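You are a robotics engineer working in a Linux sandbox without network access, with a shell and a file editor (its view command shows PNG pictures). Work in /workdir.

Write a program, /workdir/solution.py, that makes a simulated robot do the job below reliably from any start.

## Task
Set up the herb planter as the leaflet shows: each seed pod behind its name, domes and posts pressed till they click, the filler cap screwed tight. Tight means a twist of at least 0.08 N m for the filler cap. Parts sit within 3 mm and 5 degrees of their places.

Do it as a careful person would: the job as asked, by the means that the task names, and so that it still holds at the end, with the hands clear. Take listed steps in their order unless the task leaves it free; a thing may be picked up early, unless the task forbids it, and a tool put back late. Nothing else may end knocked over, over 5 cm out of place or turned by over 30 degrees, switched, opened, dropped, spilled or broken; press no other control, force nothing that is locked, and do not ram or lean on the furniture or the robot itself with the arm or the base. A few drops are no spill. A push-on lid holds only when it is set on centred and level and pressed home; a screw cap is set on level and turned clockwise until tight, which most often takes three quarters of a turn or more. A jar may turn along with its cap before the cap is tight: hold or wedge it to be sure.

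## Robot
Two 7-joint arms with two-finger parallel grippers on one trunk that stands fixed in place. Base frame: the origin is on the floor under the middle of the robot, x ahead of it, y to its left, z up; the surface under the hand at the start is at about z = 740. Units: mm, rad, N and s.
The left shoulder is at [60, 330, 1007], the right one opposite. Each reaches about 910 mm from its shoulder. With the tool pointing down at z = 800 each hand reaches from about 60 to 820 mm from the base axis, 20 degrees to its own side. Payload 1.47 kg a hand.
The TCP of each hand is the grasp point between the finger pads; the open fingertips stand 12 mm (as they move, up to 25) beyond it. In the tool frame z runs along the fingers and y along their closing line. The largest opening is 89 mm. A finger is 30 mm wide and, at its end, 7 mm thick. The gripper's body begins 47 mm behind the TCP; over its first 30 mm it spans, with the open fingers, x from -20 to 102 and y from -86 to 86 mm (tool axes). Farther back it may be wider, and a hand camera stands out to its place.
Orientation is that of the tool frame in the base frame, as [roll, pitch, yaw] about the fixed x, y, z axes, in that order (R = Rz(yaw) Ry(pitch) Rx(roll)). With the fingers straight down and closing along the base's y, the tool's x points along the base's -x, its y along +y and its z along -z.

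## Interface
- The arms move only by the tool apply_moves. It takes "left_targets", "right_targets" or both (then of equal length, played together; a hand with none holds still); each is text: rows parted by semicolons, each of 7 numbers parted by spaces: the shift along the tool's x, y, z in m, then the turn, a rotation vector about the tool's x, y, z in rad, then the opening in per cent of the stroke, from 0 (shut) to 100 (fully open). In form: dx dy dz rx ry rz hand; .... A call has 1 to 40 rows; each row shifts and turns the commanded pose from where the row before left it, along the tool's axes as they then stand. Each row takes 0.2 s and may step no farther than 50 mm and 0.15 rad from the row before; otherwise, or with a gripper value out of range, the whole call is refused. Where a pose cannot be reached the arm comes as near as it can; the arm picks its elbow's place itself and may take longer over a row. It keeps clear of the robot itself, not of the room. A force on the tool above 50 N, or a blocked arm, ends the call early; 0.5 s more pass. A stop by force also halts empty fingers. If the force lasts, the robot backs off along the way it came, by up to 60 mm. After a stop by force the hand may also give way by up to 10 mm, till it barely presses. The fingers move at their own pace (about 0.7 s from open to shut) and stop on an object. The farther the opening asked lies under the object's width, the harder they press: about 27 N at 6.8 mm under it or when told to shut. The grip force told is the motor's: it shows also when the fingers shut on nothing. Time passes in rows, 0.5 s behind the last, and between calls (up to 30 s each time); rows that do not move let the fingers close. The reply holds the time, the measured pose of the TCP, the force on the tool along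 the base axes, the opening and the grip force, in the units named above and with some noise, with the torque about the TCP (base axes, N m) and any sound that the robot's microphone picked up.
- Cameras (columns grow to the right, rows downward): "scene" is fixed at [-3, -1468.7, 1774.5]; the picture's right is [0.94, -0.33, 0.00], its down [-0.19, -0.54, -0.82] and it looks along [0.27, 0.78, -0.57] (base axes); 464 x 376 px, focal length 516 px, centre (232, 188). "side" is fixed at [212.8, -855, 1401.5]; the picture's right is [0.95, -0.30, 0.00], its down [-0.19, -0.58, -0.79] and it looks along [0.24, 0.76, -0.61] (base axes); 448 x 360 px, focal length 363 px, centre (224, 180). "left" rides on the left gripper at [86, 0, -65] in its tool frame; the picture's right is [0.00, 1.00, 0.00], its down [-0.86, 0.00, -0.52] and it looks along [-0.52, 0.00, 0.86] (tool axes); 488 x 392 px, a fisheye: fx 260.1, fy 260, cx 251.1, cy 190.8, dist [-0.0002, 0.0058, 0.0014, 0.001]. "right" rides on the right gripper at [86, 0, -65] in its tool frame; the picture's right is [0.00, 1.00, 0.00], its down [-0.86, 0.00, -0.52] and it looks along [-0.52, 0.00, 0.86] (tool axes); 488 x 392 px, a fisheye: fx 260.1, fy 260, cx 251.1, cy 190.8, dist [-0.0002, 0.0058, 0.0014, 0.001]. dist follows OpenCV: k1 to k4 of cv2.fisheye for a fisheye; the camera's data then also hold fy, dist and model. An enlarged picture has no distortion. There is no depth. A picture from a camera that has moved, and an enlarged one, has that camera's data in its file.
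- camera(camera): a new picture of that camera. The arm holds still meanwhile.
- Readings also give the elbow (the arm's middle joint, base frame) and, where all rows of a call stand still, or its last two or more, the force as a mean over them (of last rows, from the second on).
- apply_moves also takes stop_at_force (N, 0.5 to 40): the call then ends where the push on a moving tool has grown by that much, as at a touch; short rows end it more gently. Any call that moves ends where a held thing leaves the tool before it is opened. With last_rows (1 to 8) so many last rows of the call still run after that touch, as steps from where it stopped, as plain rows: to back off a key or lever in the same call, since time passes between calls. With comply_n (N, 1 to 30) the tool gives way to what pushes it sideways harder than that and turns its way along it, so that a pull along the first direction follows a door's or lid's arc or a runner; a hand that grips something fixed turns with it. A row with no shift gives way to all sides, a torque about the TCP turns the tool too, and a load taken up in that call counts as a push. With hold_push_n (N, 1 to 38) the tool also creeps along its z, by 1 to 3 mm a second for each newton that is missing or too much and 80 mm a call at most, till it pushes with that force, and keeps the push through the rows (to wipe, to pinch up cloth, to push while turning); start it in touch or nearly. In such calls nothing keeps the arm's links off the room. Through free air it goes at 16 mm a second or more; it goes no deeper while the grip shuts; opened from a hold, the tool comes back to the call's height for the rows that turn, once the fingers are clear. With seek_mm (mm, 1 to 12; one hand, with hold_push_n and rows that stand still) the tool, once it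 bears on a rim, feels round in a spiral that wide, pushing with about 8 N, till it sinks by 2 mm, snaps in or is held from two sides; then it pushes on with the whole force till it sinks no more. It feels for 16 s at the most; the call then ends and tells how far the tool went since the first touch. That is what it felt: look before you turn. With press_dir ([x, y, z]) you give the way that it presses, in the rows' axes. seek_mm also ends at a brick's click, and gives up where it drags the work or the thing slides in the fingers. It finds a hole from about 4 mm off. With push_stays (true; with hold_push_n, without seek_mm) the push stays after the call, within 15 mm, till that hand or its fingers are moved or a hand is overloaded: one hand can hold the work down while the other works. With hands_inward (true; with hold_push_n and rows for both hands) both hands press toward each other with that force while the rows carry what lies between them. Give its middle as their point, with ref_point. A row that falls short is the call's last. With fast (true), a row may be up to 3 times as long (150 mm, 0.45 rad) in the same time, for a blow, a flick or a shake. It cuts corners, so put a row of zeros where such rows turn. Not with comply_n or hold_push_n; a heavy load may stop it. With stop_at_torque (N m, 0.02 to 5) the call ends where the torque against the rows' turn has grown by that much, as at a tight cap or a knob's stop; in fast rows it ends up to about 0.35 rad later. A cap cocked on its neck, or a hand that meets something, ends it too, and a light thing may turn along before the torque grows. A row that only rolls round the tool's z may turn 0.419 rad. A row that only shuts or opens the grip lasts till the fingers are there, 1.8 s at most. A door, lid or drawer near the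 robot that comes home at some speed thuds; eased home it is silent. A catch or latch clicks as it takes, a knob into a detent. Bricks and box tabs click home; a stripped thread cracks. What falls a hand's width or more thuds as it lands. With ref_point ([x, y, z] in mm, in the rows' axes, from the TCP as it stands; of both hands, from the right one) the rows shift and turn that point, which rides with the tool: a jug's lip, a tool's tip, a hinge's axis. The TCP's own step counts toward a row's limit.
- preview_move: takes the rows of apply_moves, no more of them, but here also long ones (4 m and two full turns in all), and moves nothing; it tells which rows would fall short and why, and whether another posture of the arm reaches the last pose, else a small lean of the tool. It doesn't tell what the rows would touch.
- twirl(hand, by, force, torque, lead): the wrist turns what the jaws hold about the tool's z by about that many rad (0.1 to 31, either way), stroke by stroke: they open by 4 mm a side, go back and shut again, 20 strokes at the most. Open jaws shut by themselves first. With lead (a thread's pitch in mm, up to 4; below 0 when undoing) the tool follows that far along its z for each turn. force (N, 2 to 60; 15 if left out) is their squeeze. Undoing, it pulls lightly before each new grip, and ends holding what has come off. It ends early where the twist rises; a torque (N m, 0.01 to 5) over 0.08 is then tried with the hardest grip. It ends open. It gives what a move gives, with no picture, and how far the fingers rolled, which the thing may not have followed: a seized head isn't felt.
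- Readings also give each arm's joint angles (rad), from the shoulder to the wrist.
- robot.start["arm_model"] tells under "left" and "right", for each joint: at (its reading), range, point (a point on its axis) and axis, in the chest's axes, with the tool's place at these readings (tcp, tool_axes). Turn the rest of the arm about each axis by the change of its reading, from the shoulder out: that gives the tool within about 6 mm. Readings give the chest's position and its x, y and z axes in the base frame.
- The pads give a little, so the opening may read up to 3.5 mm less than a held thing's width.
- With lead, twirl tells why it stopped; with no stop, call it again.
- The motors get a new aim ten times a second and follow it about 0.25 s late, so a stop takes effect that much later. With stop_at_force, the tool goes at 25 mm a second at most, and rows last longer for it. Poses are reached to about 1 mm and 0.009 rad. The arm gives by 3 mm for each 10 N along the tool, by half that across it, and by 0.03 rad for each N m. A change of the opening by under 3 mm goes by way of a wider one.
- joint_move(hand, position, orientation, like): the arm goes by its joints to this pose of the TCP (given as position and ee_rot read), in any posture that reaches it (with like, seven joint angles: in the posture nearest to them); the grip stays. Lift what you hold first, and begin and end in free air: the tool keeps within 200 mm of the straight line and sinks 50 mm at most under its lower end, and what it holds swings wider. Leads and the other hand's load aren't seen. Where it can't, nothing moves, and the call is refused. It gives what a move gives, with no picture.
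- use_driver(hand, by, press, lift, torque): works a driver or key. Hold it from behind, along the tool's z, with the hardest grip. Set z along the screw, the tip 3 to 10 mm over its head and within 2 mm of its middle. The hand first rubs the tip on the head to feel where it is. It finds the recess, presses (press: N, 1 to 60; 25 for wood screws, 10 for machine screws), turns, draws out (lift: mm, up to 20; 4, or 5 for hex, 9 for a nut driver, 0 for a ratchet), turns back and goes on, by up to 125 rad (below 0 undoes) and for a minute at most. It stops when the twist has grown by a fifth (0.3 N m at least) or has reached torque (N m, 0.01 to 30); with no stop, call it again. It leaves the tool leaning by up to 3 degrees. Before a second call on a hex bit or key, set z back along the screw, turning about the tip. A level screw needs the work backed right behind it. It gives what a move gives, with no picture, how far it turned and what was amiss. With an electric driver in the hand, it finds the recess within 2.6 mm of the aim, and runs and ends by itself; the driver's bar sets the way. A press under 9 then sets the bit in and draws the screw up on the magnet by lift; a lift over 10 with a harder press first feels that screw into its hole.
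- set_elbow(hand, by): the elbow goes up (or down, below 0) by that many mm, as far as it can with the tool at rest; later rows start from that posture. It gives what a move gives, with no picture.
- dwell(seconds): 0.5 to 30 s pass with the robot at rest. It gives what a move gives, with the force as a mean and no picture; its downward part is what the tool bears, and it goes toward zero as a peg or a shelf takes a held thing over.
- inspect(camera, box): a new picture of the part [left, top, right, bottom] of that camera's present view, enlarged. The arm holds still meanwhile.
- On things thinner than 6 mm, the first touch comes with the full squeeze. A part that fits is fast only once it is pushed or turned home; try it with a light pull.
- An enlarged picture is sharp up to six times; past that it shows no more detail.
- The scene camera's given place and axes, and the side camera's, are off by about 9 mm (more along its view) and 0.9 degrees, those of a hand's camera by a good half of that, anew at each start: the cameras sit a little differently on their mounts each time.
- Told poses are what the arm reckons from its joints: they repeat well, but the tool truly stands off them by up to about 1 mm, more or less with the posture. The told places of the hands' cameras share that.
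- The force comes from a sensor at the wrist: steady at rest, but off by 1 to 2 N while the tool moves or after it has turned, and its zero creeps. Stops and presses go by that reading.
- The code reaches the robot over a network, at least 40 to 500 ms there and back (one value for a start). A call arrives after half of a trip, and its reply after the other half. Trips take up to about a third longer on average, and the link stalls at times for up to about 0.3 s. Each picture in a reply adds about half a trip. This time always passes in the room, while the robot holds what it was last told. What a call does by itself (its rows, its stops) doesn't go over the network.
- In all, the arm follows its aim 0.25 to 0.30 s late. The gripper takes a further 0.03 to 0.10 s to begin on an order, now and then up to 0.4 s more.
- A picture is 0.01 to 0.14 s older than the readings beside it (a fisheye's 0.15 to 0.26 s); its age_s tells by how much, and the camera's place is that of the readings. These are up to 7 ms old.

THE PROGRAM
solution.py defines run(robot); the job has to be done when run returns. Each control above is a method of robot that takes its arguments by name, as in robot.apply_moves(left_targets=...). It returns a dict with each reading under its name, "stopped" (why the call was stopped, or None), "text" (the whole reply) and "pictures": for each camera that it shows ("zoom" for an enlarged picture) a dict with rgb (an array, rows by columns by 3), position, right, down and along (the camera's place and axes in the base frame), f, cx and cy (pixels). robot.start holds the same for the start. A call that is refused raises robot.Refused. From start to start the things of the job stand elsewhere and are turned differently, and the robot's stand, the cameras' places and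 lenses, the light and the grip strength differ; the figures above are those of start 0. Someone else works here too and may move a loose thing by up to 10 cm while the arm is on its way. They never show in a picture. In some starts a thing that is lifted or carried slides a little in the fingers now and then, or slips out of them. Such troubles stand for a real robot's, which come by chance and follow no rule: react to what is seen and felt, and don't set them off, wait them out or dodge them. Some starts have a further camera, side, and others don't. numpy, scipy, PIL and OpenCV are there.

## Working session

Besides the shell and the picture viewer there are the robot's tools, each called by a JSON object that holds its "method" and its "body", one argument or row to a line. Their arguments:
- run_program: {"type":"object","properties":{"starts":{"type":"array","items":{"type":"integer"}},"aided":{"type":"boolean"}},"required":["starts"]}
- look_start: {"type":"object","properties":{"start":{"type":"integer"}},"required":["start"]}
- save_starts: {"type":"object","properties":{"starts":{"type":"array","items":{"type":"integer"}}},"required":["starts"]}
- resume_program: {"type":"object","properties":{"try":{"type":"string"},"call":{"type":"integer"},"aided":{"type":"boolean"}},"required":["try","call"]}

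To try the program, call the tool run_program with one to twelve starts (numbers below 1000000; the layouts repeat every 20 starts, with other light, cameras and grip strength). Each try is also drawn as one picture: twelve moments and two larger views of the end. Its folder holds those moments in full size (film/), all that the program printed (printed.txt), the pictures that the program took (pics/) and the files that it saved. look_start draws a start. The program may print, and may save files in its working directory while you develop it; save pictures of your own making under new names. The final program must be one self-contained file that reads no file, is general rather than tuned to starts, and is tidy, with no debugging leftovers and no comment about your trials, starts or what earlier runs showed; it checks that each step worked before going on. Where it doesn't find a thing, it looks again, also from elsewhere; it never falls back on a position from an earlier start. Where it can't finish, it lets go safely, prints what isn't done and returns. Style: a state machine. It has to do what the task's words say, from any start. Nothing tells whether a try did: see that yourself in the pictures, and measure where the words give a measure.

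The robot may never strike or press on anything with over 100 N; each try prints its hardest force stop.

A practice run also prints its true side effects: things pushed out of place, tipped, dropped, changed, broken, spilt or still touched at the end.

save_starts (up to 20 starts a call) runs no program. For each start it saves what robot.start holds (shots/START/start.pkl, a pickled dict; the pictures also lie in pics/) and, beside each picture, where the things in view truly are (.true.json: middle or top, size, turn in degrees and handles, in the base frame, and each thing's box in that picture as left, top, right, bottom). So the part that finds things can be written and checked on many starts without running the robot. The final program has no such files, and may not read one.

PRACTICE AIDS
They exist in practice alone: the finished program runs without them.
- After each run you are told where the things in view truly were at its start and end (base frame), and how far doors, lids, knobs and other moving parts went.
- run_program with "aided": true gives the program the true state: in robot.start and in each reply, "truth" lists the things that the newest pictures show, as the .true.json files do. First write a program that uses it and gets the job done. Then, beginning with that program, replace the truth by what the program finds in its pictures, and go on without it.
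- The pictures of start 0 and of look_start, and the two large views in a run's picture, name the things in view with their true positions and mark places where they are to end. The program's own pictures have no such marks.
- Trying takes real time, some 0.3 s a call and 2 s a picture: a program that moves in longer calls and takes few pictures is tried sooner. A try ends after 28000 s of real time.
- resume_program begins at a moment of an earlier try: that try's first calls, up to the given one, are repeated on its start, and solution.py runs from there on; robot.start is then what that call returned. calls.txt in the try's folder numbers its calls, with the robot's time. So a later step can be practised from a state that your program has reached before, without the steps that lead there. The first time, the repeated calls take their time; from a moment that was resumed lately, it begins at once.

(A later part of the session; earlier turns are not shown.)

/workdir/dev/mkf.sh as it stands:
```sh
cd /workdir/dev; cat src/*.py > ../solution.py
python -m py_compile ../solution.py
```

{"method": "run_program", "body": {
  "starts": [70,71,72,73,74,75,76,77,78,79],
  "aided": true
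}}

```text
start 70: the program ran to its end; ended at 1785 s after 678 calls; force stops 0; side effects: none; picture: runs/026_start70/film.png
truly, at the start (base frame, mm): planter tank middle [420.0, -117.0, 775.0], turned -90.0 degrees; planting deck middle [301.0, -96.0, 748.0], turned 85.0 degrees; net pot middle [356.0, 250.0, 767.0], turned -179.0 degrees; basil seed pod middle [576.0, -348.0, 772.0], turned -118.0 degrees; net pot middle [616.0, 93.0, 767.0], turned -20.0 degrees; sage seed pod middle [427.0, -354.0, 772.0], turned -61.0 degrees; net pot middle [452.0, 312.0, 767.0], turned -101.0 degrees; thyme seed pod middle [491.0, -336.0, 772.0], turned -84.0 degrees; net pot middle [371.0, 156.0, 767.0], turned -113.0 degrees; mint seed pod middle [574.0, -417.0, 772.0], turned -58.0 degrees; net pot middle [472.0, 214.0, 767.0], turned 145.0 degrees; chives seed pod middle [475.0, -396.0, 772.0], turned -96.0 degrees; lamp bar middle [531.0, -79.0, 750.0], turned -92.0 degrees; grow dome middle [270.0, -359.0, 755.0], turned -89.0 degrees; grow dome middle [304.0, -436.0, 755.0], turned -93.0 degrees; grow dome middle [275.0, -501.0, 755.0], turned -90.0 degrees
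truly, at the end (base frame, mm): planter tank middle [420.0, -117.0, 775.0], turned -90.0 degrees; planting deck middle [398.0, -116.0, 802.0], turned 90.0 degrees; net pot middle [398.0, -117.0, 795.0], turned 15.0 degrees; basil seed pod middle [576.0, -348.0, 772.0], turned -118.0 degrees; net pot middle [611.0, 93.0, 767.0], turned -19.0 degrees; sage seed pod middle [426.0, -354.0, 772.0], turned -61.0 degrees; net pot middle [452.0, 312.0, 767.0], turned -101.0 degrees; thyme seed pod middle [491.0, -336.0, 772.0], turned -84.0 degrees; net pot middle [398.0, 4.0, 795.0], turned -107.0 degrees; mint seed pod middle [574.0, -417.0, 772.0], turned -58.0 degrees; net pot middle [472.0, 214.0, 767.0], turned 145.0 degrees; chives seed pod middle [475.0, -396.0, 772.0], turned -96.0 degrees; lamp bar middle [399.0, -117.0, 947.0], turned -90.0 degrees; grow dome middle [270.0, -359.0, 755.0], turned -89.0 degrees; grow dome middle [304.0, -436.0, 755.0], turned -93.0 degrees; grow dome middle [275.0, -501.0, 755.0], turned -90.0 degrees
38 carry (filler cap): let go at [ 455. -272.  866.]
68 choose: no hand can take: filler cap
87 choose: no hand can take: filler cap
106 choose: no hand can take: filler cap
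126 choose: no hand can take: filler cap
145 choose: no hand can take: filler cap
165 choose: no hand can take: filler cap
185 choose: no hand can take: filler cap
189 Not done: filler cap
189 shove deck [301. -96. 749.] [19. -2. -0.]
214 deck l [319 -97 749] 0.0 -31 drag
238 deck l [285 -94 749] 0.0 25 
284 approach (net pot): the hand met something
344 choose: not found: net pot
401 choose: not found: net pot
458 net pot r [356 251 768] 0.0 25 
474 align (net pot): it cannot be made out between the fingers
546 seated net pot
546 net pot l [313 -84 758] 1.3 -4 over
572 seated net pot
604 shove lamp bar [531. -78. 751.] [-23.   1.  -0.]
630 lamp bar l [512 -78 751] 0.0 -31 drag
655 lamp bar r [544 -83 751] 0.0 18 
678 The planter is set up.
real 2384 cpu 450 calls 679

start 71: the program ran to its end; ended at 751 s after 328 calls; force stops 0; side effects: none; picture: runs/026_start71/film.png
truly, at the start (base frame, mm): planter tank middle [441.0, -97.0, 775.0], turned -92.0 degrees; planting deck middle [304.0, -136.0, 748.0], turned -101.0 degrees; net pot middle [291.0, 102.0, 767.0], turned 67.0 degrees; basil seed pod middle [569.0, -389.0, 772.0], turned 160.0 degrees; net pot middle [688.0, 247.0, 767.0], turned -144.0 degrees; sage seed pod middle [463.0, -339.0, 772.0], turned 116.0 degrees; net pot middle [443.0, 265.0, 767.0], turned -140.0 degrees; thyme seed pod middle [599.0, -449.0, 772.0], turned -99.0 degrees; net pot middle [451.0, 174.0, 767.0], turned 137.0 degrees; mint seed pod middle [486.0, -425.0, 772.0], turned -92.0 degrees; net pot middle [544.0, 329.0, 767.0], turned 95.0 degrees; chives seed pod middle [524.0, -472.0, 772.0], turned -106.0 degrees; lamp bar middle [577.0, -143.0, 750.0], turned 86.0 degrees; grow dome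 middle [302.0, -359.0, 755.0], turned 68.0 degrees; grow dome middle [308.0, -443.0, 755.0], turned -70.0 degrees; grow dome middle [333.0, -525.0, 755.0], turned -78.0 degrees
truly, at the end (base frame, mm): planter tank middle [441.0, -97.0, 775.0], turned -92.0 degrees; planting deck middle [421.0, -97.0, 802.0], turned -92.0 degrees; net pot middle [420.0, -157.0, 795.0], turned 31.0 degrees; basil seed pod middle [569.0, -389.0, 772.0], turned 160.0 degrees; net pot middle [688.0, 247.0, 767.0], turned -144.0 degrees; sage seed pod middle [463.0, -339.0, 772.0], turned 116.0 degrees; net pot middle [419.0, -218.0, 795.0], turned 144.0 degrees; thyme seed pod middle [599.0, -449.0, 772.0], turned -99.0 degrees; net pot middle [451.0, 174.0, 767.0], turned 137.0 degrees; mint seed pod middle [419.0, -158.0, 802.0], turned -148.0 degrees; net pot middle [544.0, 329.0, 767.0], turned 95.0 degrees; chives seed pod middle [419.0, -218.0, 803.0], turned -38.0 degrees; lamp bar middle [577.0, -143.0, 750.0], turned 86.0 degrees; grow dome middle [302.0, -360.0, 755.0], turned 69.0 degrees; grow dome middle [308.0, -443.0, 755.0], turned -70.0 degrees; grow dome middle [419.0, -218.0, 828.0], turned 56.0 degrees
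31 shove deck [ 304. -136.  748.] [23. -5. -0.]
55 deck l [ 325 -141  748] 0.0 -7 
119 carry (mint pod): let go at [ 487. -425.  933.]
150 chives pod r [ 524 -473  772] 0.0 26 
159 carry (chives pod): let go at [ 509. -436.  910.]
189 mint pod r [ 487 -427  753] 1.5 -5 over
215 seated mint pod
215 chives pod r [ 596 -509  752] 1.5 -6 over
242 seated chives pod
253 carry (dome): let go at [ 380. -325.  916.]
286 dome r [ 395 -432  756] 0.0 25 
301 seated dome
301 dome r [ 326 -296  756] 3.1 -5 over
326 seated dome
328 The planter is set up.
real 1013 cpu 109 calls 329

start 72: the program ran to its end; ended at 2787 s after 958 calls; force stops 0; side effects: herbs dome2 on the floor; picture: runs/026_start72/film.png
truly, at the start (base frame, mm): planter tank middle [515.0, -33.0, 775.0], turned -92.0 degrees; planting deck middle [378.0, -45.0, 748.0], turned -87.0 degrees; net pot middle [645.0, 329.0, 767.0], turned -142.0 degrees; basil seed pod middle [699.0, -342.0, 772.0], turned -103.0 degrees; net pot middle [384.0, 365.0, 767.0], turned -81.0 degrees; sage seed pod middle [600.0, -259.0, 772.0], turned -126.0 degrees; net pot middle [375.0, 164.0, 767.0], turned -2.0 degrees; thyme seed pod middle [680.0, -413.0, 772.0], turned 157.0 degrees; net pot middle [540.0, 247.0, 767.0], turned -156.0 degrees; mint seed pod middle [515.0, -381.0, 772.0], turned -68.0 degrees; net pot middle [542.0, 353.0, 767.0], turned -112.0 degrees; chives seed pod middle [589.0, -390.0, 772.0], turned -98.0 degrees; lamp bar middle [671.0, -111.0, 750.0], turned -91.0 degrees; grow dome middle [414.0, -304.0, 755.0], turned 168.0 degrees; grow dome middle [376.0, -392.0, 755.0], turned -111.0 degrees; grow dome middle [368.0, -477.0, 755.0], turned -95.0 degrees
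truly, at the end (base frame, mm): planter tank middle [515.0, -33.0, 775.0], turned -92.0 degrees; planting deck middle [495.0, -32.0, 802.0], turned -92.0 degrees; net pot middle [645.0, 329.0, 767.0], turned -142.0 degrees; basil seed pod middle [699.0, -342.0, 772.0], turned -103.0 degrees; net pot middle [494.0, -91.0, 795.0], turned -155.0 degrees; sage seed pod middle [600.0, -259.0, 772.0], turned -126.0 degrees; net pot middle [375.0, 164.0, 767.0], turned -2.0 degrees; thyme seed pod middle [494.0, -31.0, 802.0], turned 47.0 degrees; net pot middle [495.0, -31.0, 795.0], turned 151.0 degrees; mint seed pod middle [494.0, -91.0, 802.0], turned -133.0 degrees; net pot middle [542.0, 353.0, 767.0], turned -112.0 degrees; chives seed pod middle [589.0, -390.0, 772.0], turned -98.0 degrees; lamp bar middle [672.0, -111.0, 750.0], turned -90.0 degrees; grow dome middle [414.0, -304.0, 755.0], turned 168.0 degrees; grow dome middle [376.0, -392.0, 755.0], turned -111.0 degrees; grow dome middle [239.0, -561.0, 15.0], turned -144.0 degrees
30 shove deck [378. -45. 750.] [36.  2. -0.]
55 deck l [413 -43 750] 0.0 -32 drag
79 deck r [379 -45 750] 0.0 25 
141 carry (thyme pod): let go at [ 562. -171.  920.]
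171 mint pod r [ 516 -380  773] 0.0 27 
180 carry (mint pod): let go at [493. -92. 924.]
210 mint pod r [ 627 -108  753] 1.5 -52 aside
247 mint pod l [440 239 753] 1.5 -4 over
274 seated mint pod
274 thyme pod r [ 621 -193  753] 1.5 -80 aside
279 pick (thyme pod): the hand met something
311 thyme pod r [ 621 -193  752] 1.5 -76 aside
348 thyme pod l [491 251 753] 1.5 -4 over
374 seated thyme pod
383 carry (dome): let go at [ 368. -478.  866.]
441 choose: not found: dome
494 choose: not found: dome
550 dome r [ 516 -295  757] 0.0 26 
567 seated dome
567 choose: not found: dome
621 choose: not found: dome
674 choose: not found: dome
728 choose: not found: dome
783 choose: not found: dome
841 choose: not found: dome
898 choose: not found: dome
954 choose: not found: dome
958 Not done: dome
958 The planter is set up.
real 3674 cpu 820 calls 959

start 73: the program ran to its end; ended at 731 s after 303 calls; force stops 0; side effects: none; picture: runs/026_start73/film.png
truly, at the start (base frame, mm): planter tank middle [402.0, -116.0, 775.0], turned -90.0 degrees; planting deck middle [277.0, -142.0, 748.0], turned -88.0 degrees; net pot middle [281.0, 91.0, 767.0], turned 105.0 degrees; basil seed pod middle [630.0, -370.0, 772.0], turned -76.0 degrees; net pot middle [303.0, 296.0, 767.0], turned -20.0 degrees; sage seed pod middle [549.0, -335.0, 772.0], turned -93.0 degrees; net pot middle [651.0, 209.0, 767.0], turned 159.0 degrees; thyme seed pod middle [560.0, -442.0, 772.0], turned -75.0 degrees; net pot middle [441.0, 273.0, 767.0], turned 165.0 degrees; mint seed pod middle [450.0, -372.0, 772.0], turned -89.0 degrees; net pot middle [385.0, 137.0, 767.0], turned 95.0 degrees; chives seed pod middle [449.0, -480.0, 772.0], turned -56.0 degrees;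 lamp bar middle [534.0, -106.0, 750.0], turned -86.0 degrees; grow dome middle [269.0, -337.0, 755.0], turned -93.0 degrees; grow dome middle [290.0, -440.0, 755.0], turned -111.0 degrees; grow dome middle [278.0, -554.0, 755.0], turned -85.0 degrees
truly, at the end (base frame, mm): planter tank middle [402.0, -116.0, 775.0], turned -90.0 degrees; planting deck middle [381.0, -116.0, 802.0], turned -90.0 degrees; net pot middle [281.0, 91.0, 767.0], turned 105.0 degrees; basil seed pod middle [630.0, -370.0, 772.0], turned -76.0 degrees; net pot middle [382.0, -56.0, 795.0], turned -40.0 degrees; sage seed pod middle [549.0, -335.0, 772.0], turned -93.0 degrees; net pot middle [651.0, 209.0, 767.0], turned 159.0 degrees; thyme seed pod middle [560.0, -442.0, 772.0], turned -75.0 degrees; net pot middle [382.0, -176.0, 795.0], turned 51.0 degrees; mint seed pod middle [450.0, -372.0, 772.0], turned -89.0 degrees; net pot middle [384.0, 137.0, 767.0], turned 94.0 degrees; chives seed pod middle [449.0, -480.0, 772.0], turned -56.0 degrees; lamp bar middle [534.0, -106.0, 750.0], turned -86.0 degrees; grow dome middle [269.0, -337.0, 755.0], turned -93.0 degrees; grow dome middle [290.0, -440.0, 755.0], turned -111.0 degrees; grow dome middle [382.0, -56.0, 828.0], turned 20.0 degrees
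61 carry (net pot): let go at [442. 273. 917.]
91 net pot l [441 273 768] 0.0 27 
100 carry (net pot): let go at [419. 146. 894.]
139 net pot l [304 295 768] 0.0 27 
154 seated net pot
154 net pot l [451 143 759] 1.3 -41 aside
194 net pot r [290 191 758] 1.3 -3 over
221 seated net pot
232 carry (dome): let go at [ 278. -554.  890.]
248 seated dome
256 pick (dome): the fingers shut to 0 mm
287 dome r [ 353 -506  757] 0.0 26 
302 seated dome
303 The planter is set up.
real 1041 cpu 154 calls 304

start 74: the program ran to its end; ended at 1230 s after 526 calls; force stops 0; side effects: none; picture: runs/026_start74/film.png
truly, at the start (base frame, mm): planter tank middle [586.0, 14.0, 775.0], turned -90.0 degrees; planting deck middle [468.0, 13.0, 748.0], turned -96.0 degrees; net pot middle [444.0, 293.0, 767.0], turned 134.0 degrees; basil seed pod middle [581.0, -328.0, 772.0], turned -108.0 degrees; net pot middle [450.0, 426.0, 767.0], turned -100.0 degrees; sage seed pod middle [689.0, -271.0, 772.0], turned -109.0 degrees; net pot middle [636.0, 267.0, 767.0], turned -80.0 degrees; thyme seed pod middle [759.0, -353.0, 772.0], turned -94.0 degrees; net pot middle [548.0, 357.0, 767.0], turned 121.0 degrees; mint seed pod middle [705.0, -333.0, 772.0], turned -81.0 degrees; net pot middle [772.0, 360.0, 767.0], turned 130.0 degrees; chives seed pod middle [670.0, -401.0, 772.0], turned -125.0 degrees; lamp bar middle [713.0, -1.0, 750.0], turned -95.0 degrees; grow dome middle [490.0, -190.0, 755.0], turned -88.0 degrees; grow dome middle [443.0, -255.0, 755.0], turned 88.0 degrees; grow dome middle [436.0, -466.0, 755.0], turned 13.0 degrees
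truly, at the end (base frame, mm): planter tank middle [586.0, 14.0, 775.0], turned -90.0 degrees; planting deck middle [566.0, 15.0, 802.0], turned -90.0 degrees; net pot middle [566.0, 14.0, 795.0], turned 77.0 degrees; basil seed pod middle [566.0, 134.0, 802.0], turned -115.0 degrees; net pot middle [450.0, 426.0, 767.0], turned -100.0 degrees; sage seed pod middle [645.0, -253.0, 752.0], turned -139.0 degrees; net pot middle [636.0, 267.0, 767.0], turned -80.0 degrees; thyme seed pod middle [566.0, 13.0, 803.0], turned -46.0 degrees; net pot middle [566.0, 134.0, 795.0], turned 60.0 degrees; mint seed pod middle [705.0, -333.0, 772.0], turned -81.0 degrees; net pot middle [772.0, 360.0, 767.0], turned 130.0 degrees; chives seed pod middle [670.0, -401.0, 772.0], turned -125.0 degrees; lamp bar middle [713.0, -1.0, 750.0], turned -95.0 degrees; grow dome middle [490.0, -190.0, 755.0], turned -88.0 degrees; grow dome middle [443.0, -255.0, 755.0], turned 88.0 degrees; grow dome middle [436.0, -466.0, 755.0], turned 13.0 degrees
39 carry (filler cap): let go at [ 615. -138.  867.]
71 filler cap r [ 704 -246  749] 3.1 -26 over
119 filler cap l [680 361 748] 0.0 -38 aside
158 filler cap l [630 440 748] 0.0 -38 aside
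198 filler cap l [671 360 748] 0.0 -38 aside
238 filler cap l [620 420 748] 0.0 -38 aside
278 filler cap l [710 410 748] 0.0 -38 aside
316 filler cap l [639 378 748] 0.0 -38 aside
333 Not done: filler cap
342 carry (deck): let go at [565.  13. 917.]
364 seated deck
405 carry (thyme pod): let go at [ 698. -243.  912.]
444 basil pod r [ 581 -328  772] 0.0 23 
453 carry (basil pod): let go at [563.  88. 933.]
482 basil pod l [565  15 803] 0.0 6 
497 seated basil pod
497 thyme pod r [ 794 -234  754] 1.5 -15 over
525 seated thyme pod
526 The planter is set up.
real 1629 cpu 253 calls 527

start 75: the program ran to its end; ended at 732 s after 300 calls; force stops 0; side effects: none; picture: runs/026_start75/film.png
truly, at the start (base frame, mm): planter tank middle [425.0, -2.0, 775.0], turned -86.0 degrees; planting deck middle [280.0, -87.0, 748.0], turned -89.0 degrees; net pot middle [281.0, 382.0, 767.0], turned -48.0 degrees; basil seed pod middle [489.0, -229.0, 772.0], turned -33.0 degrees; net pot middle [427.0, 357.0, 767.0], turned 20.0 degrees; sage seed pod middle [454.0, -298.0, 772.0], turned 7.0 degrees; net pot middle [636.0, 227.0, 767.0], turned 55.0 degrees; thyme seed pod middle [632.0, -383.0, 772.0], turned -52.0 degrees; net pot middle [353.0, 258.0, 767.0], turned -98.0 degrees; mint seed pod middle [543.0, -345.0, 772.0], turned -104.0 degrees; net pot middle [714.0, 214.0, 767.0], turned -109.0 degrees; chives seed pod middle [536.0, -427.0, 772.0], turned -6.0 degrees; lamp bar middle [554.0, -79.0, 750.0], turned -90.0 degrees; grow dome middle [284.0, -317.0, 755.0], turned 180.0 degrees; grow dome middle [307.0, -387.0, 755.0], turned -115.0 degrees; grow dome middle [332.0, -493.0, 755.0], turned -128.0 degrees
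truly, at the end (base frame, mm): planter tank middle [425.0, -2.0, 775.0], turned -86.0 degrees; planting deck middle [405.0, -4.0, 802.0], turned -86.0 degrees; net pot middle [281.0, 382.0, 767.0], turned -48.0 degrees; basil seed pod middle [396.0, 117.0, 802.0], turned 32.0 degrees; net pot middle [414.0, -123.0, 795.0], turned -4.0 degrees; sage seed pod middle [454.0, -298.0, 772.0], turned 7.0 degrees; net pot middle [636.0, 227.0, 767.0], turned 55.0 degrees; thyme seed pod middle [632.0, -383.0, 772.0], turned -52.0 degrees; net pot middle [396.0, 116.0, 795.0], turned -78.0 degrees; mint seed pod middle [543.0, -345.0, 772.0], turned -104.0 degrees; net pot middle [714.0, 214.0, 767.0], turned -109.0 degrees; chives seed pod middle [414.0, -124.0, 803.0], turned 40.0 degrees; lamp bar middle [554.0, -79.0, 750.0], turned -90.0 degrees; grow dome middle [284.0, -317.0, 755.0], turned 180.0 degrees; grow dome middle [307.0, -387.0, 755.0], turned -115.0 degrees; grow dome middle [414.0, -123.0, 828.0], turned -140.0 degrees
94 carry (basil pod): let go at [437. -38. 932.]
123 chives pod r [ 537 -427  772] 0.0 26 
134 carry (chives pod): let go at [ 414. -124.  925.]
165 seated chives pod
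165 basil pod l [517  43 753] 1.5 -51 aside
204 basil pod r [276   0 752] 1.5 -4 over
229 seated basil pod
239 carry (dome): let go at [ 340. -412.  914.]
269 dome r [ 395 -370  756] 0.0 26 
284 seated dome
299 seated dome
300 The planter is set up.
real 1026 cpu 126 calls 301

start 76: the program ran to its end; ended at 929 s after 399 calls; force stops 0; side effects: none; picture: runs/026_start76/film.png
truly, at the start (base frame, mm): planter tank middle [466.0, -10.0, 775.0], turned -90.0 degrees; planting deck middle [331.0, -23.0, 748.0], turned -91.0 degrees; net pot middle [279.0, 210.0, 767.0], turned -157.0 degrees; basil seed pod middle [612.0, -212.0, 772.0], turned -65.0 degrees; net pot middle [426.0, 331.0, 767.0], turned -129.0 degrees; sage seed pod middle [553.0, -233.0, 772.0], turned 156.0 degrees; net pot middle [442.0, 416.0, 767.0], turned -56.0 degrees; thyme seed pod middle [691.0, -321.0, 772.0], turned -73.0 degrees; net pot middle [404.0, 244.0, 767.0], turned 84.0 degrees; mint seed pod middle [569.0, -282.0, 772.0], turned 165.0 degrees; net pot middle [599.0, 430.0, 767.0], turned 142.0 degrees; chives seed pod middle [524.0, -340.0, 772.0], turned -89.0 degrees; lamp bar middle [592.0, 11.0, 750.0], turned -94.0 degrees; grow dome middle [363.0, -257.0, 755.0], turned -84.0 degrees; grow dome middle [311.0, -333.0, 755.0], turned -94.0 degrees; grow dome middle [379.0, -462.0, 755.0], turned -114.0 degrees
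truly, at the end (base frame, mm): planter tank middle [466.0, -10.0, 775.0], turned -90.0 degrees; planting deck middle [446.0, -10.0, 802.0], turned -90.0 degrees; net pot middle [279.0, 210.0, 767.0], turned -157.0 degrees; basil seed pod middle [612.0, -212.0, 772.0], turned -65.0 degrees; net pot middle [426.0, 331.0, 767.0], turned -129.0 degrees; sage seed pod middle [553.0, -233.0, 772.0], turned 156.0 degrees; net pot middle [442.0, 416.0, 767.0], turned -56.0 degrees; thyme seed pod middle [691.0, -321.0, 772.0], turned -73.0 degrees; net pot middle [404.0, 244.0, 767.0], turned 84.0 degrees; mint seed pod middle [569.0, -282.0, 772.0], turned 165.0 degrees; net pot middle [599.0, 430.0, 767.0], turned 142.0 degrees; chives seed pod middle [524.0, -340.0, 772.0], turned -90.0 degrees; lamp bar middle [651.0, 4.0, 750.0], turned -97.0 degrees; grow dome middle [363.0, -257.0, 755.0], turned -84.0 degrees; grow dome middle [311.0, -333.0, 755.0], turned -94.0 degrees; grow dome middle [379.0, -462.0, 755.0], turned -114.0 degrees
39 carry (filler cap): let go at [ 499. -288.  864.]
71 filler cap r [ 479 -291  749] 3.1 -23 over
105 seated filler cap
135 carry (post): let go at [ 515.   57. 1020.]
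166 post l [556 309 834] 0.0 24 
175 carry (post): let go at [ 455. -140.  996.]
204 post r [ 541 -330  748] 1.6 -6 over
230 seated post
230 lamp bar l [592  12 751] 0.0 -50 drag
255 lamp bar l [625   8 751] 0.0 -85 drag
280 post l [550  17 749] 1.6 -37 drag
316 choose: no hand can take: post
337 choose: no hand can take: post
356 choose: no hand can take: post
376 choose: no hand can take: post
396 choose: no hand can take: post
399 Not done: post
399 The planter is set up.
real 1227 cpu 135 calls 400

start 77: the program ran to its end; ended at 1650 s after 668 calls; force stops 0; side effects: none; picture: runs/026_start77/film.png
truly, at the start (base frame, mm): planter tank middle [593.0, -6.0, 775.0], turned -86.0 degrees; planting deck middle [423.0, -48.0, 748.0], turned -93.0 degrees; net pot middle [508.0, 286.0, 767.0], turned 149.0 degrees; basil seed pod middle [740.0, -291.0, 772.0], turned -102.0 degrees; net pot middle [623.0, 250.0, 767.0], turned -175.0 degrees; sage seed pod middle [603.0, -243.0, 772.0], turned -75.0 degrees; net pot middle [611.0, 411.0, 767.0], turned 55.0 degrees; thyme seed pod middle [758.0, -352.0, 772.0], turned -84.0 degrees; net pot middle [690.0, 415.0, 767.0], turned -23.0 degrees; mint seed pod middle [645.0, -322.0, 772.0], turned 51.0 degrees; net pot middle [473.0, 419.0, 767.0], turned 157.0 degrees; chives seed pod middle [669.0, -404.0, 772.0], turned -72.0 degrees; lamp bar middle [712.0, -59.0, 750.0], turned -89.0 degrees; grow dome middle [480.0, -252.0, 755.0], turned -88.0 degrees; grow dome middle [453.0, -343.0, 755.0], turned -92.0 degrees; grow dome middle [553.0, -478.0, 755.0], turned 59.0 degrees
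truly, at the end (base frame, mm): planter tank middle [593.0, -6.0, 775.0], turned -86.0 degrees; planting deck middle [573.0, -8.0, 802.0], turned -85.0 degrees; net pot middle [578.0, -68.0, 795.0], turned 25.0 degrees; basil seed pod middle [740.0, -291.0, 772.0], turned -102.0 degrees; net pot middle [568.0, 51.0, 795.0], turned 173.0 degrees; sage seed pod middle [603.0, -243.0, 772.0], turned -75.0 degrees; net pot middle [611.0, 411.0, 767.0], turned 55.0 degrees; thyme seed pod middle [758.0, -352.0, 772.0], turned -84.0 degrees; net pot middle [690.0, 415.0, 767.0], turned -23.0 degrees; mint seed pod middle [645.0, -322.0, 772.0], turned 51.0 degrees; net pot middle [473.0, 419.0, 767.0], turned 157.0 degrees; chives seed pod middle [669.0, -404.0, 772.0], turned -72.0 degrees; lamp bar middle [572.0, -8.0, 947.0], turned -86.0 degrees; grow dome middle [480.0, -252.0, 755.0], turned -88.0 degrees; grow dome middle [453.0, -343.0, 755.0], turned -92.0 degrees; grow dome middle [553.0, -478.0, 755.0], turned 59.0 degrees
39 carry (filler cap): let go at [ 602. -187.  866.]
97 choose: not found: filler cap
150 choose: not found: filler cap
204 choose: not found: filler cap
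258 choose: not found: filler cap
311 choose: not found: filler cap
357 choose: no hand can take: filler cap
376 choose: no hand can take: filler cap
379 Not done: filler cap
379 shove deck [423. -48. 748.] [67. -3. -0.]
405 deck l [488 -50 748] 0.0 -31 drag
430 deck l [456 -51 748] 0.0 26 
462 carry (net pot): let go at [543. 152. 894.]
493 net pot l [623 249 767] 0.0 26 
499 pick (net pot): the fingers shut to 0 mm
531 net pot l [548 270 767] 0.0 25 
546 seated net pot
546 net pot l [611 354 758] 1.3 -4 over
572 seated net pot
603 lamp bar r [712 -59 750] 0.0 -70 aside
645 lamp bar r [ 620 -560  750] 0.0 26 
668 The planter is set up.
real 2090 cpu 270 calls 669

start 78: the program ran to its end; ended at 3128 s after 1213 calls; force stops 0; side effects: none; picture: runs/026_start78/film.png
truly, at the start (base frame, mm): planter tank middle [558.0, -44.0, 775.0], turned -86.0 degrees; planting deck middle [440.0, -59.0, 748.0], turned -90.0 degrees; net pot middle [502.0, 293.0, 767.0], turned 20.0 degrees; basil seed pod middle [737.0, -331.0, 772.0], turned -124.0 degrees; net pot middle [473.0, 391.0, 767.0], turned 93.0 degrees; sage seed pod middle [636.0, -266.0, 772.0], turned -71.0 degrees; net pot middle [633.0, 355.0, 767.0], turned -4.0 degrees; thyme seed pod middle [694.0, -391.0, 772.0], turned -95.0 degrees; net pot middle [541.0, 214.0, 767.0], turned 55.0 degrees; mint seed pod middle [665.0, -329.0, 772.0], turned -93.0 degrees; net pot middle [717.0, 338.0, 767.0], turned -83.0 degrees; chives seed pod middle [645.0, -444.0, 772.0], turned -58.0 degrees; lamp bar middle [687.0, -40.0, 750.0], turned -89.0 degrees; grow dome middle [467.0, -274.0, 755.0], turned -85.0 degrees; grow dome middle [447.0, -371.0, 755.0], turned -111.0 degrees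; grow dome middle [451.0, -492.0, 755.0], turned -128.0 degrees
truly, at the end (base frame, mm): planter tank middle [558.0, -44.0, 775.0], turned -86.0 degrees; planting deck middle [537.0, -46.0, 802.0], turned -86.0 degrees; net pot middle [502.0, 293.0, 767.0], turned 20.0 degrees; basil seed pod middle [737.0, -331.0, 772.0], turned -124.0 degrees; net pot middle [473.0, 391.0, 767.0], turned 93.0 degrees; sage seed pod middle [697.0, -266.0, 752.0], turned 69.0 degrees; net pot middle [633.0, 355.0, 767.0], turned -4.0 degrees; thyme seed pod middle [714.0, -427.0, 752.0], turned -144.0 degrees; net pot middle [541.0, 214.0, 767.0], turned 55.0 degrees; mint seed pod middle [657.0, -361.0, 752.0], turned 11.0 degrees; net pot middle [717.0, 338.0, 767.0], turned -83.0 degrees; chives seed pod middle [645.0, -444.0, 772.0], turned -58.0 degrees; lamp bar middle [670.0, -36.0, 750.0], turned -79.0 degrees; grow dome middle [467.0, -274.0, 755.0], turned -85.0 degrees; grow dome middle [447.0, -371.0, 755.0], turned -111.0 degrees; grow dome middle [451.0, -492.0, 755.0], turned -128.0 degrees
39 carry (filler cap): let go at [ 599. -157.  868.]
70 choose: no hand can take: filler cap
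91 choose: no hand can take: filler cap
111 choose: no hand can take: filler cap
130 choose: no hand can take: filler cap
151 choose: no hand can take: filler cap
171 choose: no hand can take: filler cap
192 choose: no hand can take: filler cap
195 Not done: filler cap
226 carry (post): let go at [ 585.  -21. 1098.]
285 choose: not found: post
312 post l [667 200 834] 0.0 17 
323 carry (post): let go at [ 568. -140.  998.]
406 lamp bar r [686 -41 751] 0.0 -65 drag
475 lamp bar r [665 -40 751] 0.0 -79 drag
517 post r [ 632 -211  748] 1.6 -43 aside
522 pick (post): the hand met something
582 lamp bar l [654 -39 751] 0.0 -144 aside
589 pick (lamp bar): the fingers shut to 0 mm
645 lamp bar r [655 -39 751] 0.0 -52 drag
657 Not done: lamp bar
657 post r [ 633 -211  748] 1.6 -43 aside
662 pick (post): the hand met something
723 post r [ 633 -211  748] 1.6 -43 aside
728 pick (post): the hand met something
775 post r [ 632 -212  747] 1.6 -43 aside
780 pick (post): the hand met something
841 choose: no hand can take: post
896 choose: no hand can take: post
952 choose: no hand can take: post
1008 choose: no hand can take: post
1063 choose: no hand can take: post
1067 Not done: post
1067 choose: no hand can take: post
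1087 choose: no hand can take: post
1108 choose: no hand can take: post
1128 choose: no hand can take: post
1148 choose: no hand can take: post
1169 choose: no hand can take: post
1189 choose: no hand can take: post
1210 choose: no hand can take: post
1213 Not done: post
1213 The planter is set up.
real 3892 cpu 748 calls 1214

start 79: the program ran to its end; ended at 723 s after 290 calls; force stops 0; side effects: none; picture: runs/026_start79/film.png
truly, at the start (base frame, mm): planter tank middle [481.0, 34.0, 775.0], turned -95.0 degrees; planting deck middle [320.0, 6.0, 748.0], turned -90.0 degrees; net pot middle [361.0, 398.0, 767.0], turned -94.0 degrees; basil seed pod middle [597.0, -230.0, 772.0], turned -107.0 degrees; net pot middle [592.0, 442.0, 767.0], turned 160.0 degrees; sage seed pod middle [483.0, -213.0, 772.0], turned -100.0 degrees; net pot middle [343.0, 278.0, 767.0], turned 52.0 degrees; thyme seed pod middle [738.0, -273.0, 772.0], turned 148.0 degrees; net pot middle [680.0, 305.0, 767.0], turned -101.0 degrees; mint seed pod middle [536.0, -212.0, 772.0], turned -107.0 degrees; net pot middle [454.0, 350.0, 767.0], turned -67.0 degrees; chives seed pod middle [638.0, -280.0, 772.0], turned -81.0 degrees; lamp bar middle [625.0, 21.0, 750.0], turned -97.0 degrees; grow dome middle [334.0, -208.0, 755.0], turned 173.0 degrees; grow dome middle [319.0, -282.0, 755.0], turned -74.0 degrees; grow dome middle [402.0, -432.0, 755.0], turned -24.0 degrees
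truly, at the end (base frame, mm): planter tank middle [481.0, 34.0, 775.0], turned -95.0 degrees; planting deck middle [461.0, 37.0, 802.0], turned -96.0 degrees; net pot middle [461.0, 38.0, 795.0], turned 174.0 degrees; basil seed pod middle [597.0, -230.0, 772.0], turned -107.0 degrees; net pot middle [592.0, 442.0, 767.0], turned 160.0 degrees; sage seed pod middle [483.0, -213.0, 772.0], turned -100.0 degrees; net pot middle [473.0, 157.0, 795.0], turned 124.0 degrees; thyme seed pod middle [738.0, -273.0, 772.0], turned 148.0 degrees; net pot middle [680.0, 305.0, 767.0], turned -101.0 degrees; mint seed pod middle [536.0, -212.0, 772.0], turned -107.0 degrees; net pot middle [454.0, 350.0, 767.0], turned -67.0 degrees; chives seed pod middle [638.0, -280.0, 772.0], turned -81.0 degrees; lamp bar middle [625.0, 21.0, 750.0], turned -97.0 degrees; grow dome middle [334.0, -208.0, 755.0], turned 173.0 degrees; grow dome middle [319.0, -282.0, 755.0], turned -74.0 degrees; grow dome middle [473.0, 157.0, 828.0], turned -155.0 degrees
60 carry (net pot): let go at [406. 301. 893.]
98 net pot l [353 227 759] 1.3 -4 over
124 seated net pot
124 net pot l [303 387 758] 1.3 -3 over
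151 seated net pot
160 carry (dome): let go at [450. -39. 890.]
192 dome l [436 -16 834] 1.6 -4 over
221 seated dome
230 carry (dome): let go at [462.  38. 881.]
262 dome l [443 -14 834] 1.5 -4 over
289 seated dome
290 The planter is set up.
real 1000 cpu 121 calls 291
```

```bash
cd /workdir/dev && export OMP_NUM_THREADS=1 && sh mkf.sh; (python t15.py "026_start70:68:filler cap" "026_start78:70:filler cap" "026_start77:603:lamp bar" > /tmp/a.txt 2>&1 & python t15.py "026_start76:316:post" "026_start78:517:post" "026_start74:119:filler cap"  > /tmp/b.txt 2>&1; wait); cat /tmp/a.txt /tmp/b.txt;  python t15.py "026_start70:68:filler cap" "026_start78:70:filler cap" "026_start77:603:lamp bar" "026_start76:316:post" "026_start78:517:post" "026_start74:119:filler cap" >/dev/null
```

```text
026_start70 68 filler cap [ 454. -338.  748.] tilt 0.00
026_start78 70 filler cap [ 611. -258.  749.] tilt 3.14
026_start77 603 lamp bar [712. -59. 750.] tilt 0.00
    r lamp bar (712, -59, 750) aside -70 
026_start76 316 post [557.  17. 748.] tilt 1.57
026_start78 517 post [ 632. -211.  748.] tilt 1.57
    r post (632, -211, 748) aside -43 
    r lamp bar (654, -39, 751) aside -118 
    r lamp bar (654, -39, 751) drag -52 [20.  2. -0.]
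    l lamp bar (654, -39, 751) aside -115 
026_start74 119 filler cap [680. 361. 748.] tilt 0.00
    l filler cap (680, 361, 748) aside -38 
```

View /workdir/dev/v.png

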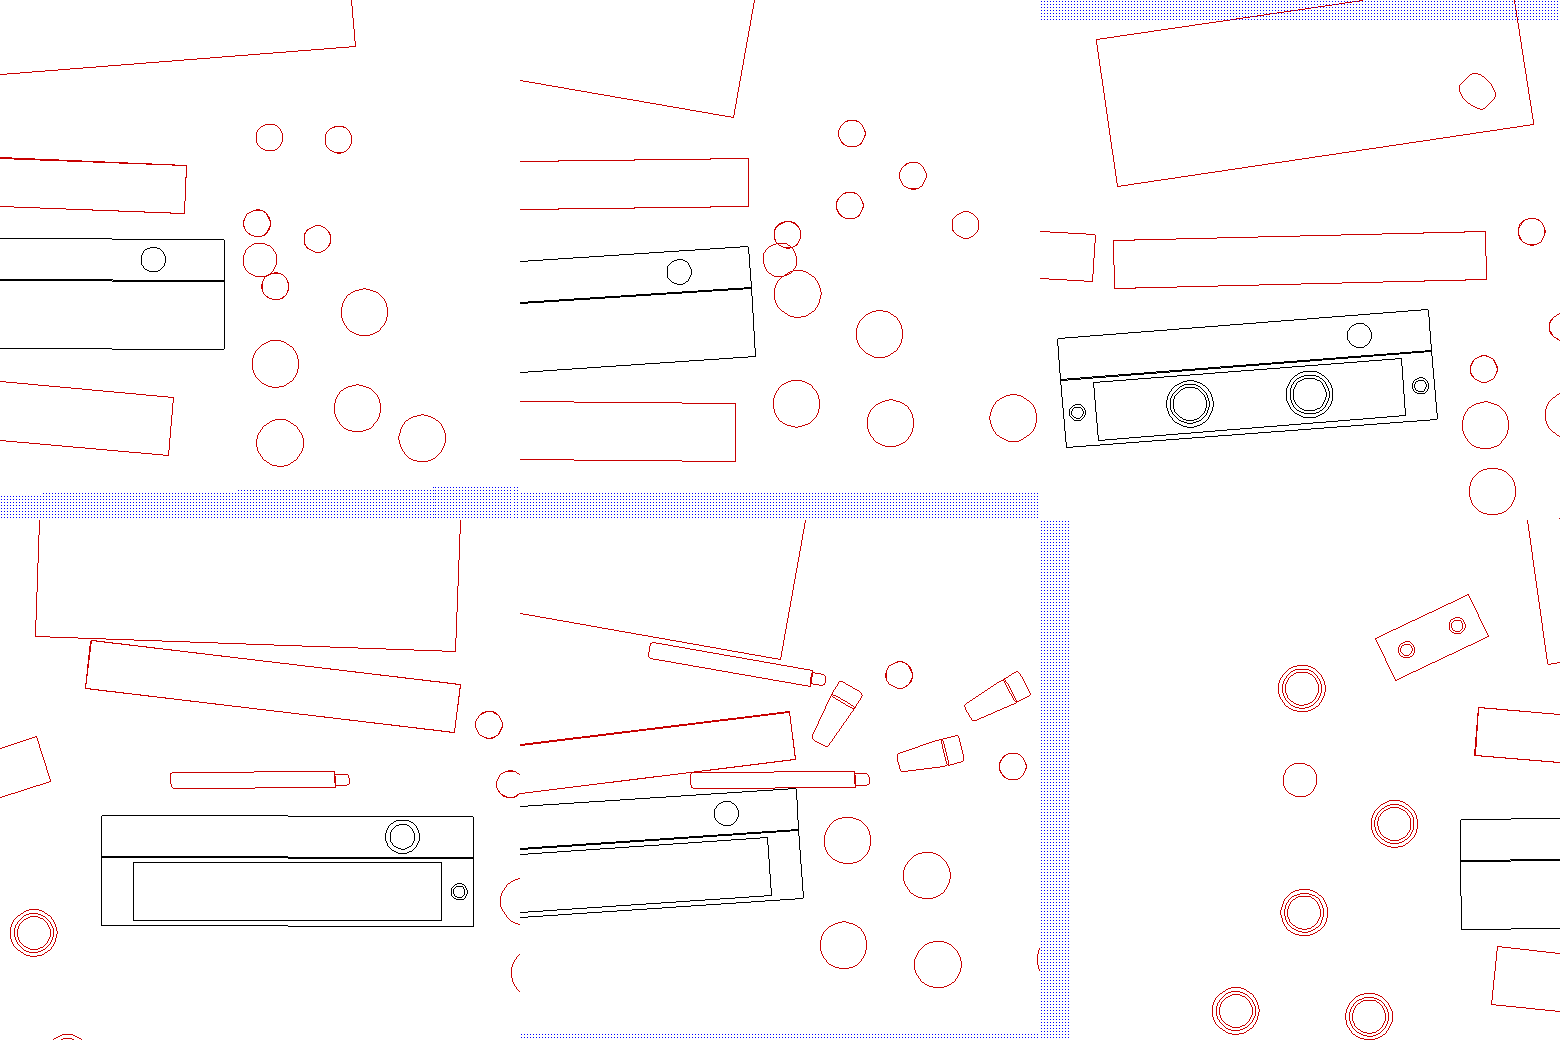

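```bash
cd /workdir/dev && export OMP_NUM_THREADS=1; cat calls.py; cat sh.py; python calls.py 026_start70 274 287 | cut -c1-230; python calls.py 026_start70 468 476 | cut -c1-230; python calls.py 026_start78 519 523 | cut -c1-230
```

```text
from replay import *
R=Fake(sys.argv[1]); k0,k1=int(sys.argv[2]),int(sys.argv[3])
for k,(n,a,r) in enumerate(R.log):
    if not k0<=k<=k1: continue
    if isinstance(r,str): print(k,n,'REFUSED',r); continue
    if n in('camera','inspect'): print(k,n,a); continue
    h=a.get('hand') or ('left' if 'left_targets' in a else 'right'); rows=a.get(h+'_targets','')
    extra=[l for l in r['text'].split('\n') if not l.startswith(('left','right','chest','time','stopped'))]
    print(k,n[:6],h[0],'t%.0f'%r['time'],rows.count(';')+1,{q:w for q,w in a.items() if 'targets' not in q and q!='hand'} or '',r[h+'_position'],r[h+'_ee_rot'],'w',r[h+'_gripper_width'],'g',r[h+'_grasp_force'],'F',r[h+'_ft_force'],'Tz',r[h+'_wrist_torque'][2],(r['stopped'] or '')[:75],extra or '')
# sh.py RUN k,k,k ... raw pictures
from replay import *
ims=[]
for a in range(1,len(sys.argv),2):
    R=Fake(sys.argv[a])
    for k in map(int,sys.argv[a+1].split(',')):
        while R.log[k][0] not in('camera','inspect'): k+=1
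        im=R.log[k][2]['pictures'][R.log[k][1]['camera'] if R.log[k][0]=='camera' else 'zoom']['rgb']; im=cv2.resize(im,(int(330*im.shape[1]/im.shape[0]),330),interpolation=cv2.INTER_AREA)[:,:410].copy()
        im=np.uint8(255*(im/255.)**.8); cv2.putText(im,'%s %d'%(sys.argv[a][-2:],k),(3,14),0,.5,(255,255,0),1,cv2.LINE_AA); ims.append(im)
save(ims,4)
274 inspect {'camera': 'right', 'box': [167, 95, 334, 262]}
275 apply_ r t607 7 {'stop_at_force': 5} [371.5, 156.3, 820.1] [3.14, 0.004, 1.046] w 60.8 g 0.1 F [0.1, -0.3, 0.1] Tz 0.0  
276 apply_ r t608 2  [371.5, 156.2, 821.3] [3.14, 0.002, 1.046] w 60.8 g 0.1 F [0.0, -0.1, 0.0] Tz 0.0  
277 apply_ r t611 7 {'stop_at_force': 5} [370.9, 155.6, 798.2] [3.14, 0.002, 1.046] w 60.8 g 0.1 F [0.0, 0.2, -0.1] Tz 0.0  
278 apply_ r t612 2  [371.0, 155.6, 798.6] [3.14, 0.002, 1.046] w 46.0 g 27.9 F [0.0, 0.1, -0.1] Tz 0.0  
279 apply_ r t614 4  [371.5, 156.1, 866.3] [3.14, 0.002, 1.046] w 46.0 g 28.0 F [0.3, 0.3, -0.5] Tz 0.0  
280 apply_ r t616 7  [399.9, 2.5, 896.7] [3.14, 0.005, 1.302] w 46.0 g 27.7 F [-0.1, -0.1, -0.4] Tz -0.01  
281 inspect {'camera': 'right', 'box': [179, 177, 329, 327]}
282 inspect {'camera': 'right', 'box': [172, 104, 337, 269]}
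283 apply_ r t620 4  [399.5, 1.8, 872.4] [-3.141, -0.007, 1.312] w 51.6 g 0.0 F [0.0, 0.0, 0.0] Tz -0.01  
284 apply_ r t621 1  [399.5, 1.8, 872.4] [-3.141, -0.007, 1.312] w 0.0 g 18.7 F [-0.1, 0.1, 0.0] Tz -0.01  
285 dwell r t623 1 {'seconds': 1.0} [399.5, 1.9, 872.4] [-3.141, -0.007, 1.312] w 0.0 g 17.7 F [0.0, 0.1, -0.1] Tz -0.01  
286 dwell r t624 1 {'seconds': 1.0} [399.5, 1.8, 872.4] [-3.141, -0.007, 1.312] w 0.0 g 18.3 F [0.0, 0.1, -0.1] Tz -0.01  
287 apply_ r t626 2  [399.5, 1.9, 872.4] [-3.141, -0.007, 1.312] w 56.0 g 0.0 F [0.0, 0.2, -0.2] Tz -0.01  
468 inspect {'camera': 'right', 'box': [168, 103, 338, 272]}
469 apply_ r t1242 4  [401.0, 6.5, 879.2] [-3.141, -0.007, 1.566] w 46.8 g 27.6 F [-2.5, -3.6, 14.6] Tz 0.06  
470 apply_ r t1243 2  [401.2, 5.7, 873.8] [3.131, -0.001, 1.565] w 46.8 g 27.5 F [0.1, -5.9, 16.2] Tz 0.02  
471 apply_ r t1244 2  [401.0, 5.9, 873.4] [3.128, -0.002, 1.564] w 46.8 g 26.8 F [2.0, -5.6, 16.2] Tz 0.02  
472 apply_ r t1247 14 {'stop_at_force': 5} [403.2, 4.2, 856.2] [3.127, -0.009, 1.567] w 45.2 g 22.2 F [-0.1, -0.1, -0.2] Tz -0.01 stopped in row 8 (right hand): the force on the tool changed by as much as  
473 apply_ r t1249 8  [402.4, 5.2, 897.6] [3.128, -0.008, 1.569] w 45.2 g 22.0 F [0.0, -0.1, -0.1] Tz -0.01  
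474 inspect {'camera': 'right', 'box': [180, 178, 328, 326]}
475 dwell r t1251 1 {'seconds': 1.0} [402.4, 5.1, 897.5] [3.128, -0.009, 1.567] w 45.2 g 22.2 F [-0.1, 0.0, -0.1] Tz -0.01  
476 dwell r t1253 1 {'seconds': 1.0} [402.4, 5.1, 897.5] [3.128, -0.009, 1.567] w 45.2 g 22.3 F [0.0, 0.0, -0.1] Tz -0.01  
519 camera {'camera': 'right'}
520 apply_ r t1344 8 {'stop_at_force': 5} [633.1, -261.6, 785.4] [-3.138, 0.002, 1.578] w 30.4 g 0.1 F [-0.1, -0.4, 0.0] Tz 0.0  
521 apply_ r t1345 2  [633.2, -261.6, 785.6] [-3.14, 0.002, 1.578] w 30.4 g 0.0 F [-0.2, -0.5, 0.0] Tz -0.01  
522 apply_ r t1346 6 {'stop_at_force': 5} [633.5, -261.1, 781.0] [-3.138, 0.002, 1.58] w 30.4 g 0.1 F [0.3, 0.4, 0.1] Tz 0.01 stopped in row 4 (right hand): the force on the tool changed by as much as  
523 dwell r t1348 1 {'seconds': 1.0} [633.1, -261.8, 781.0] [-3.14, 0.002, 1.578] w 30.4 g 0.0 F [0.4, 0.3, 0.1] Tz 0.0  
```

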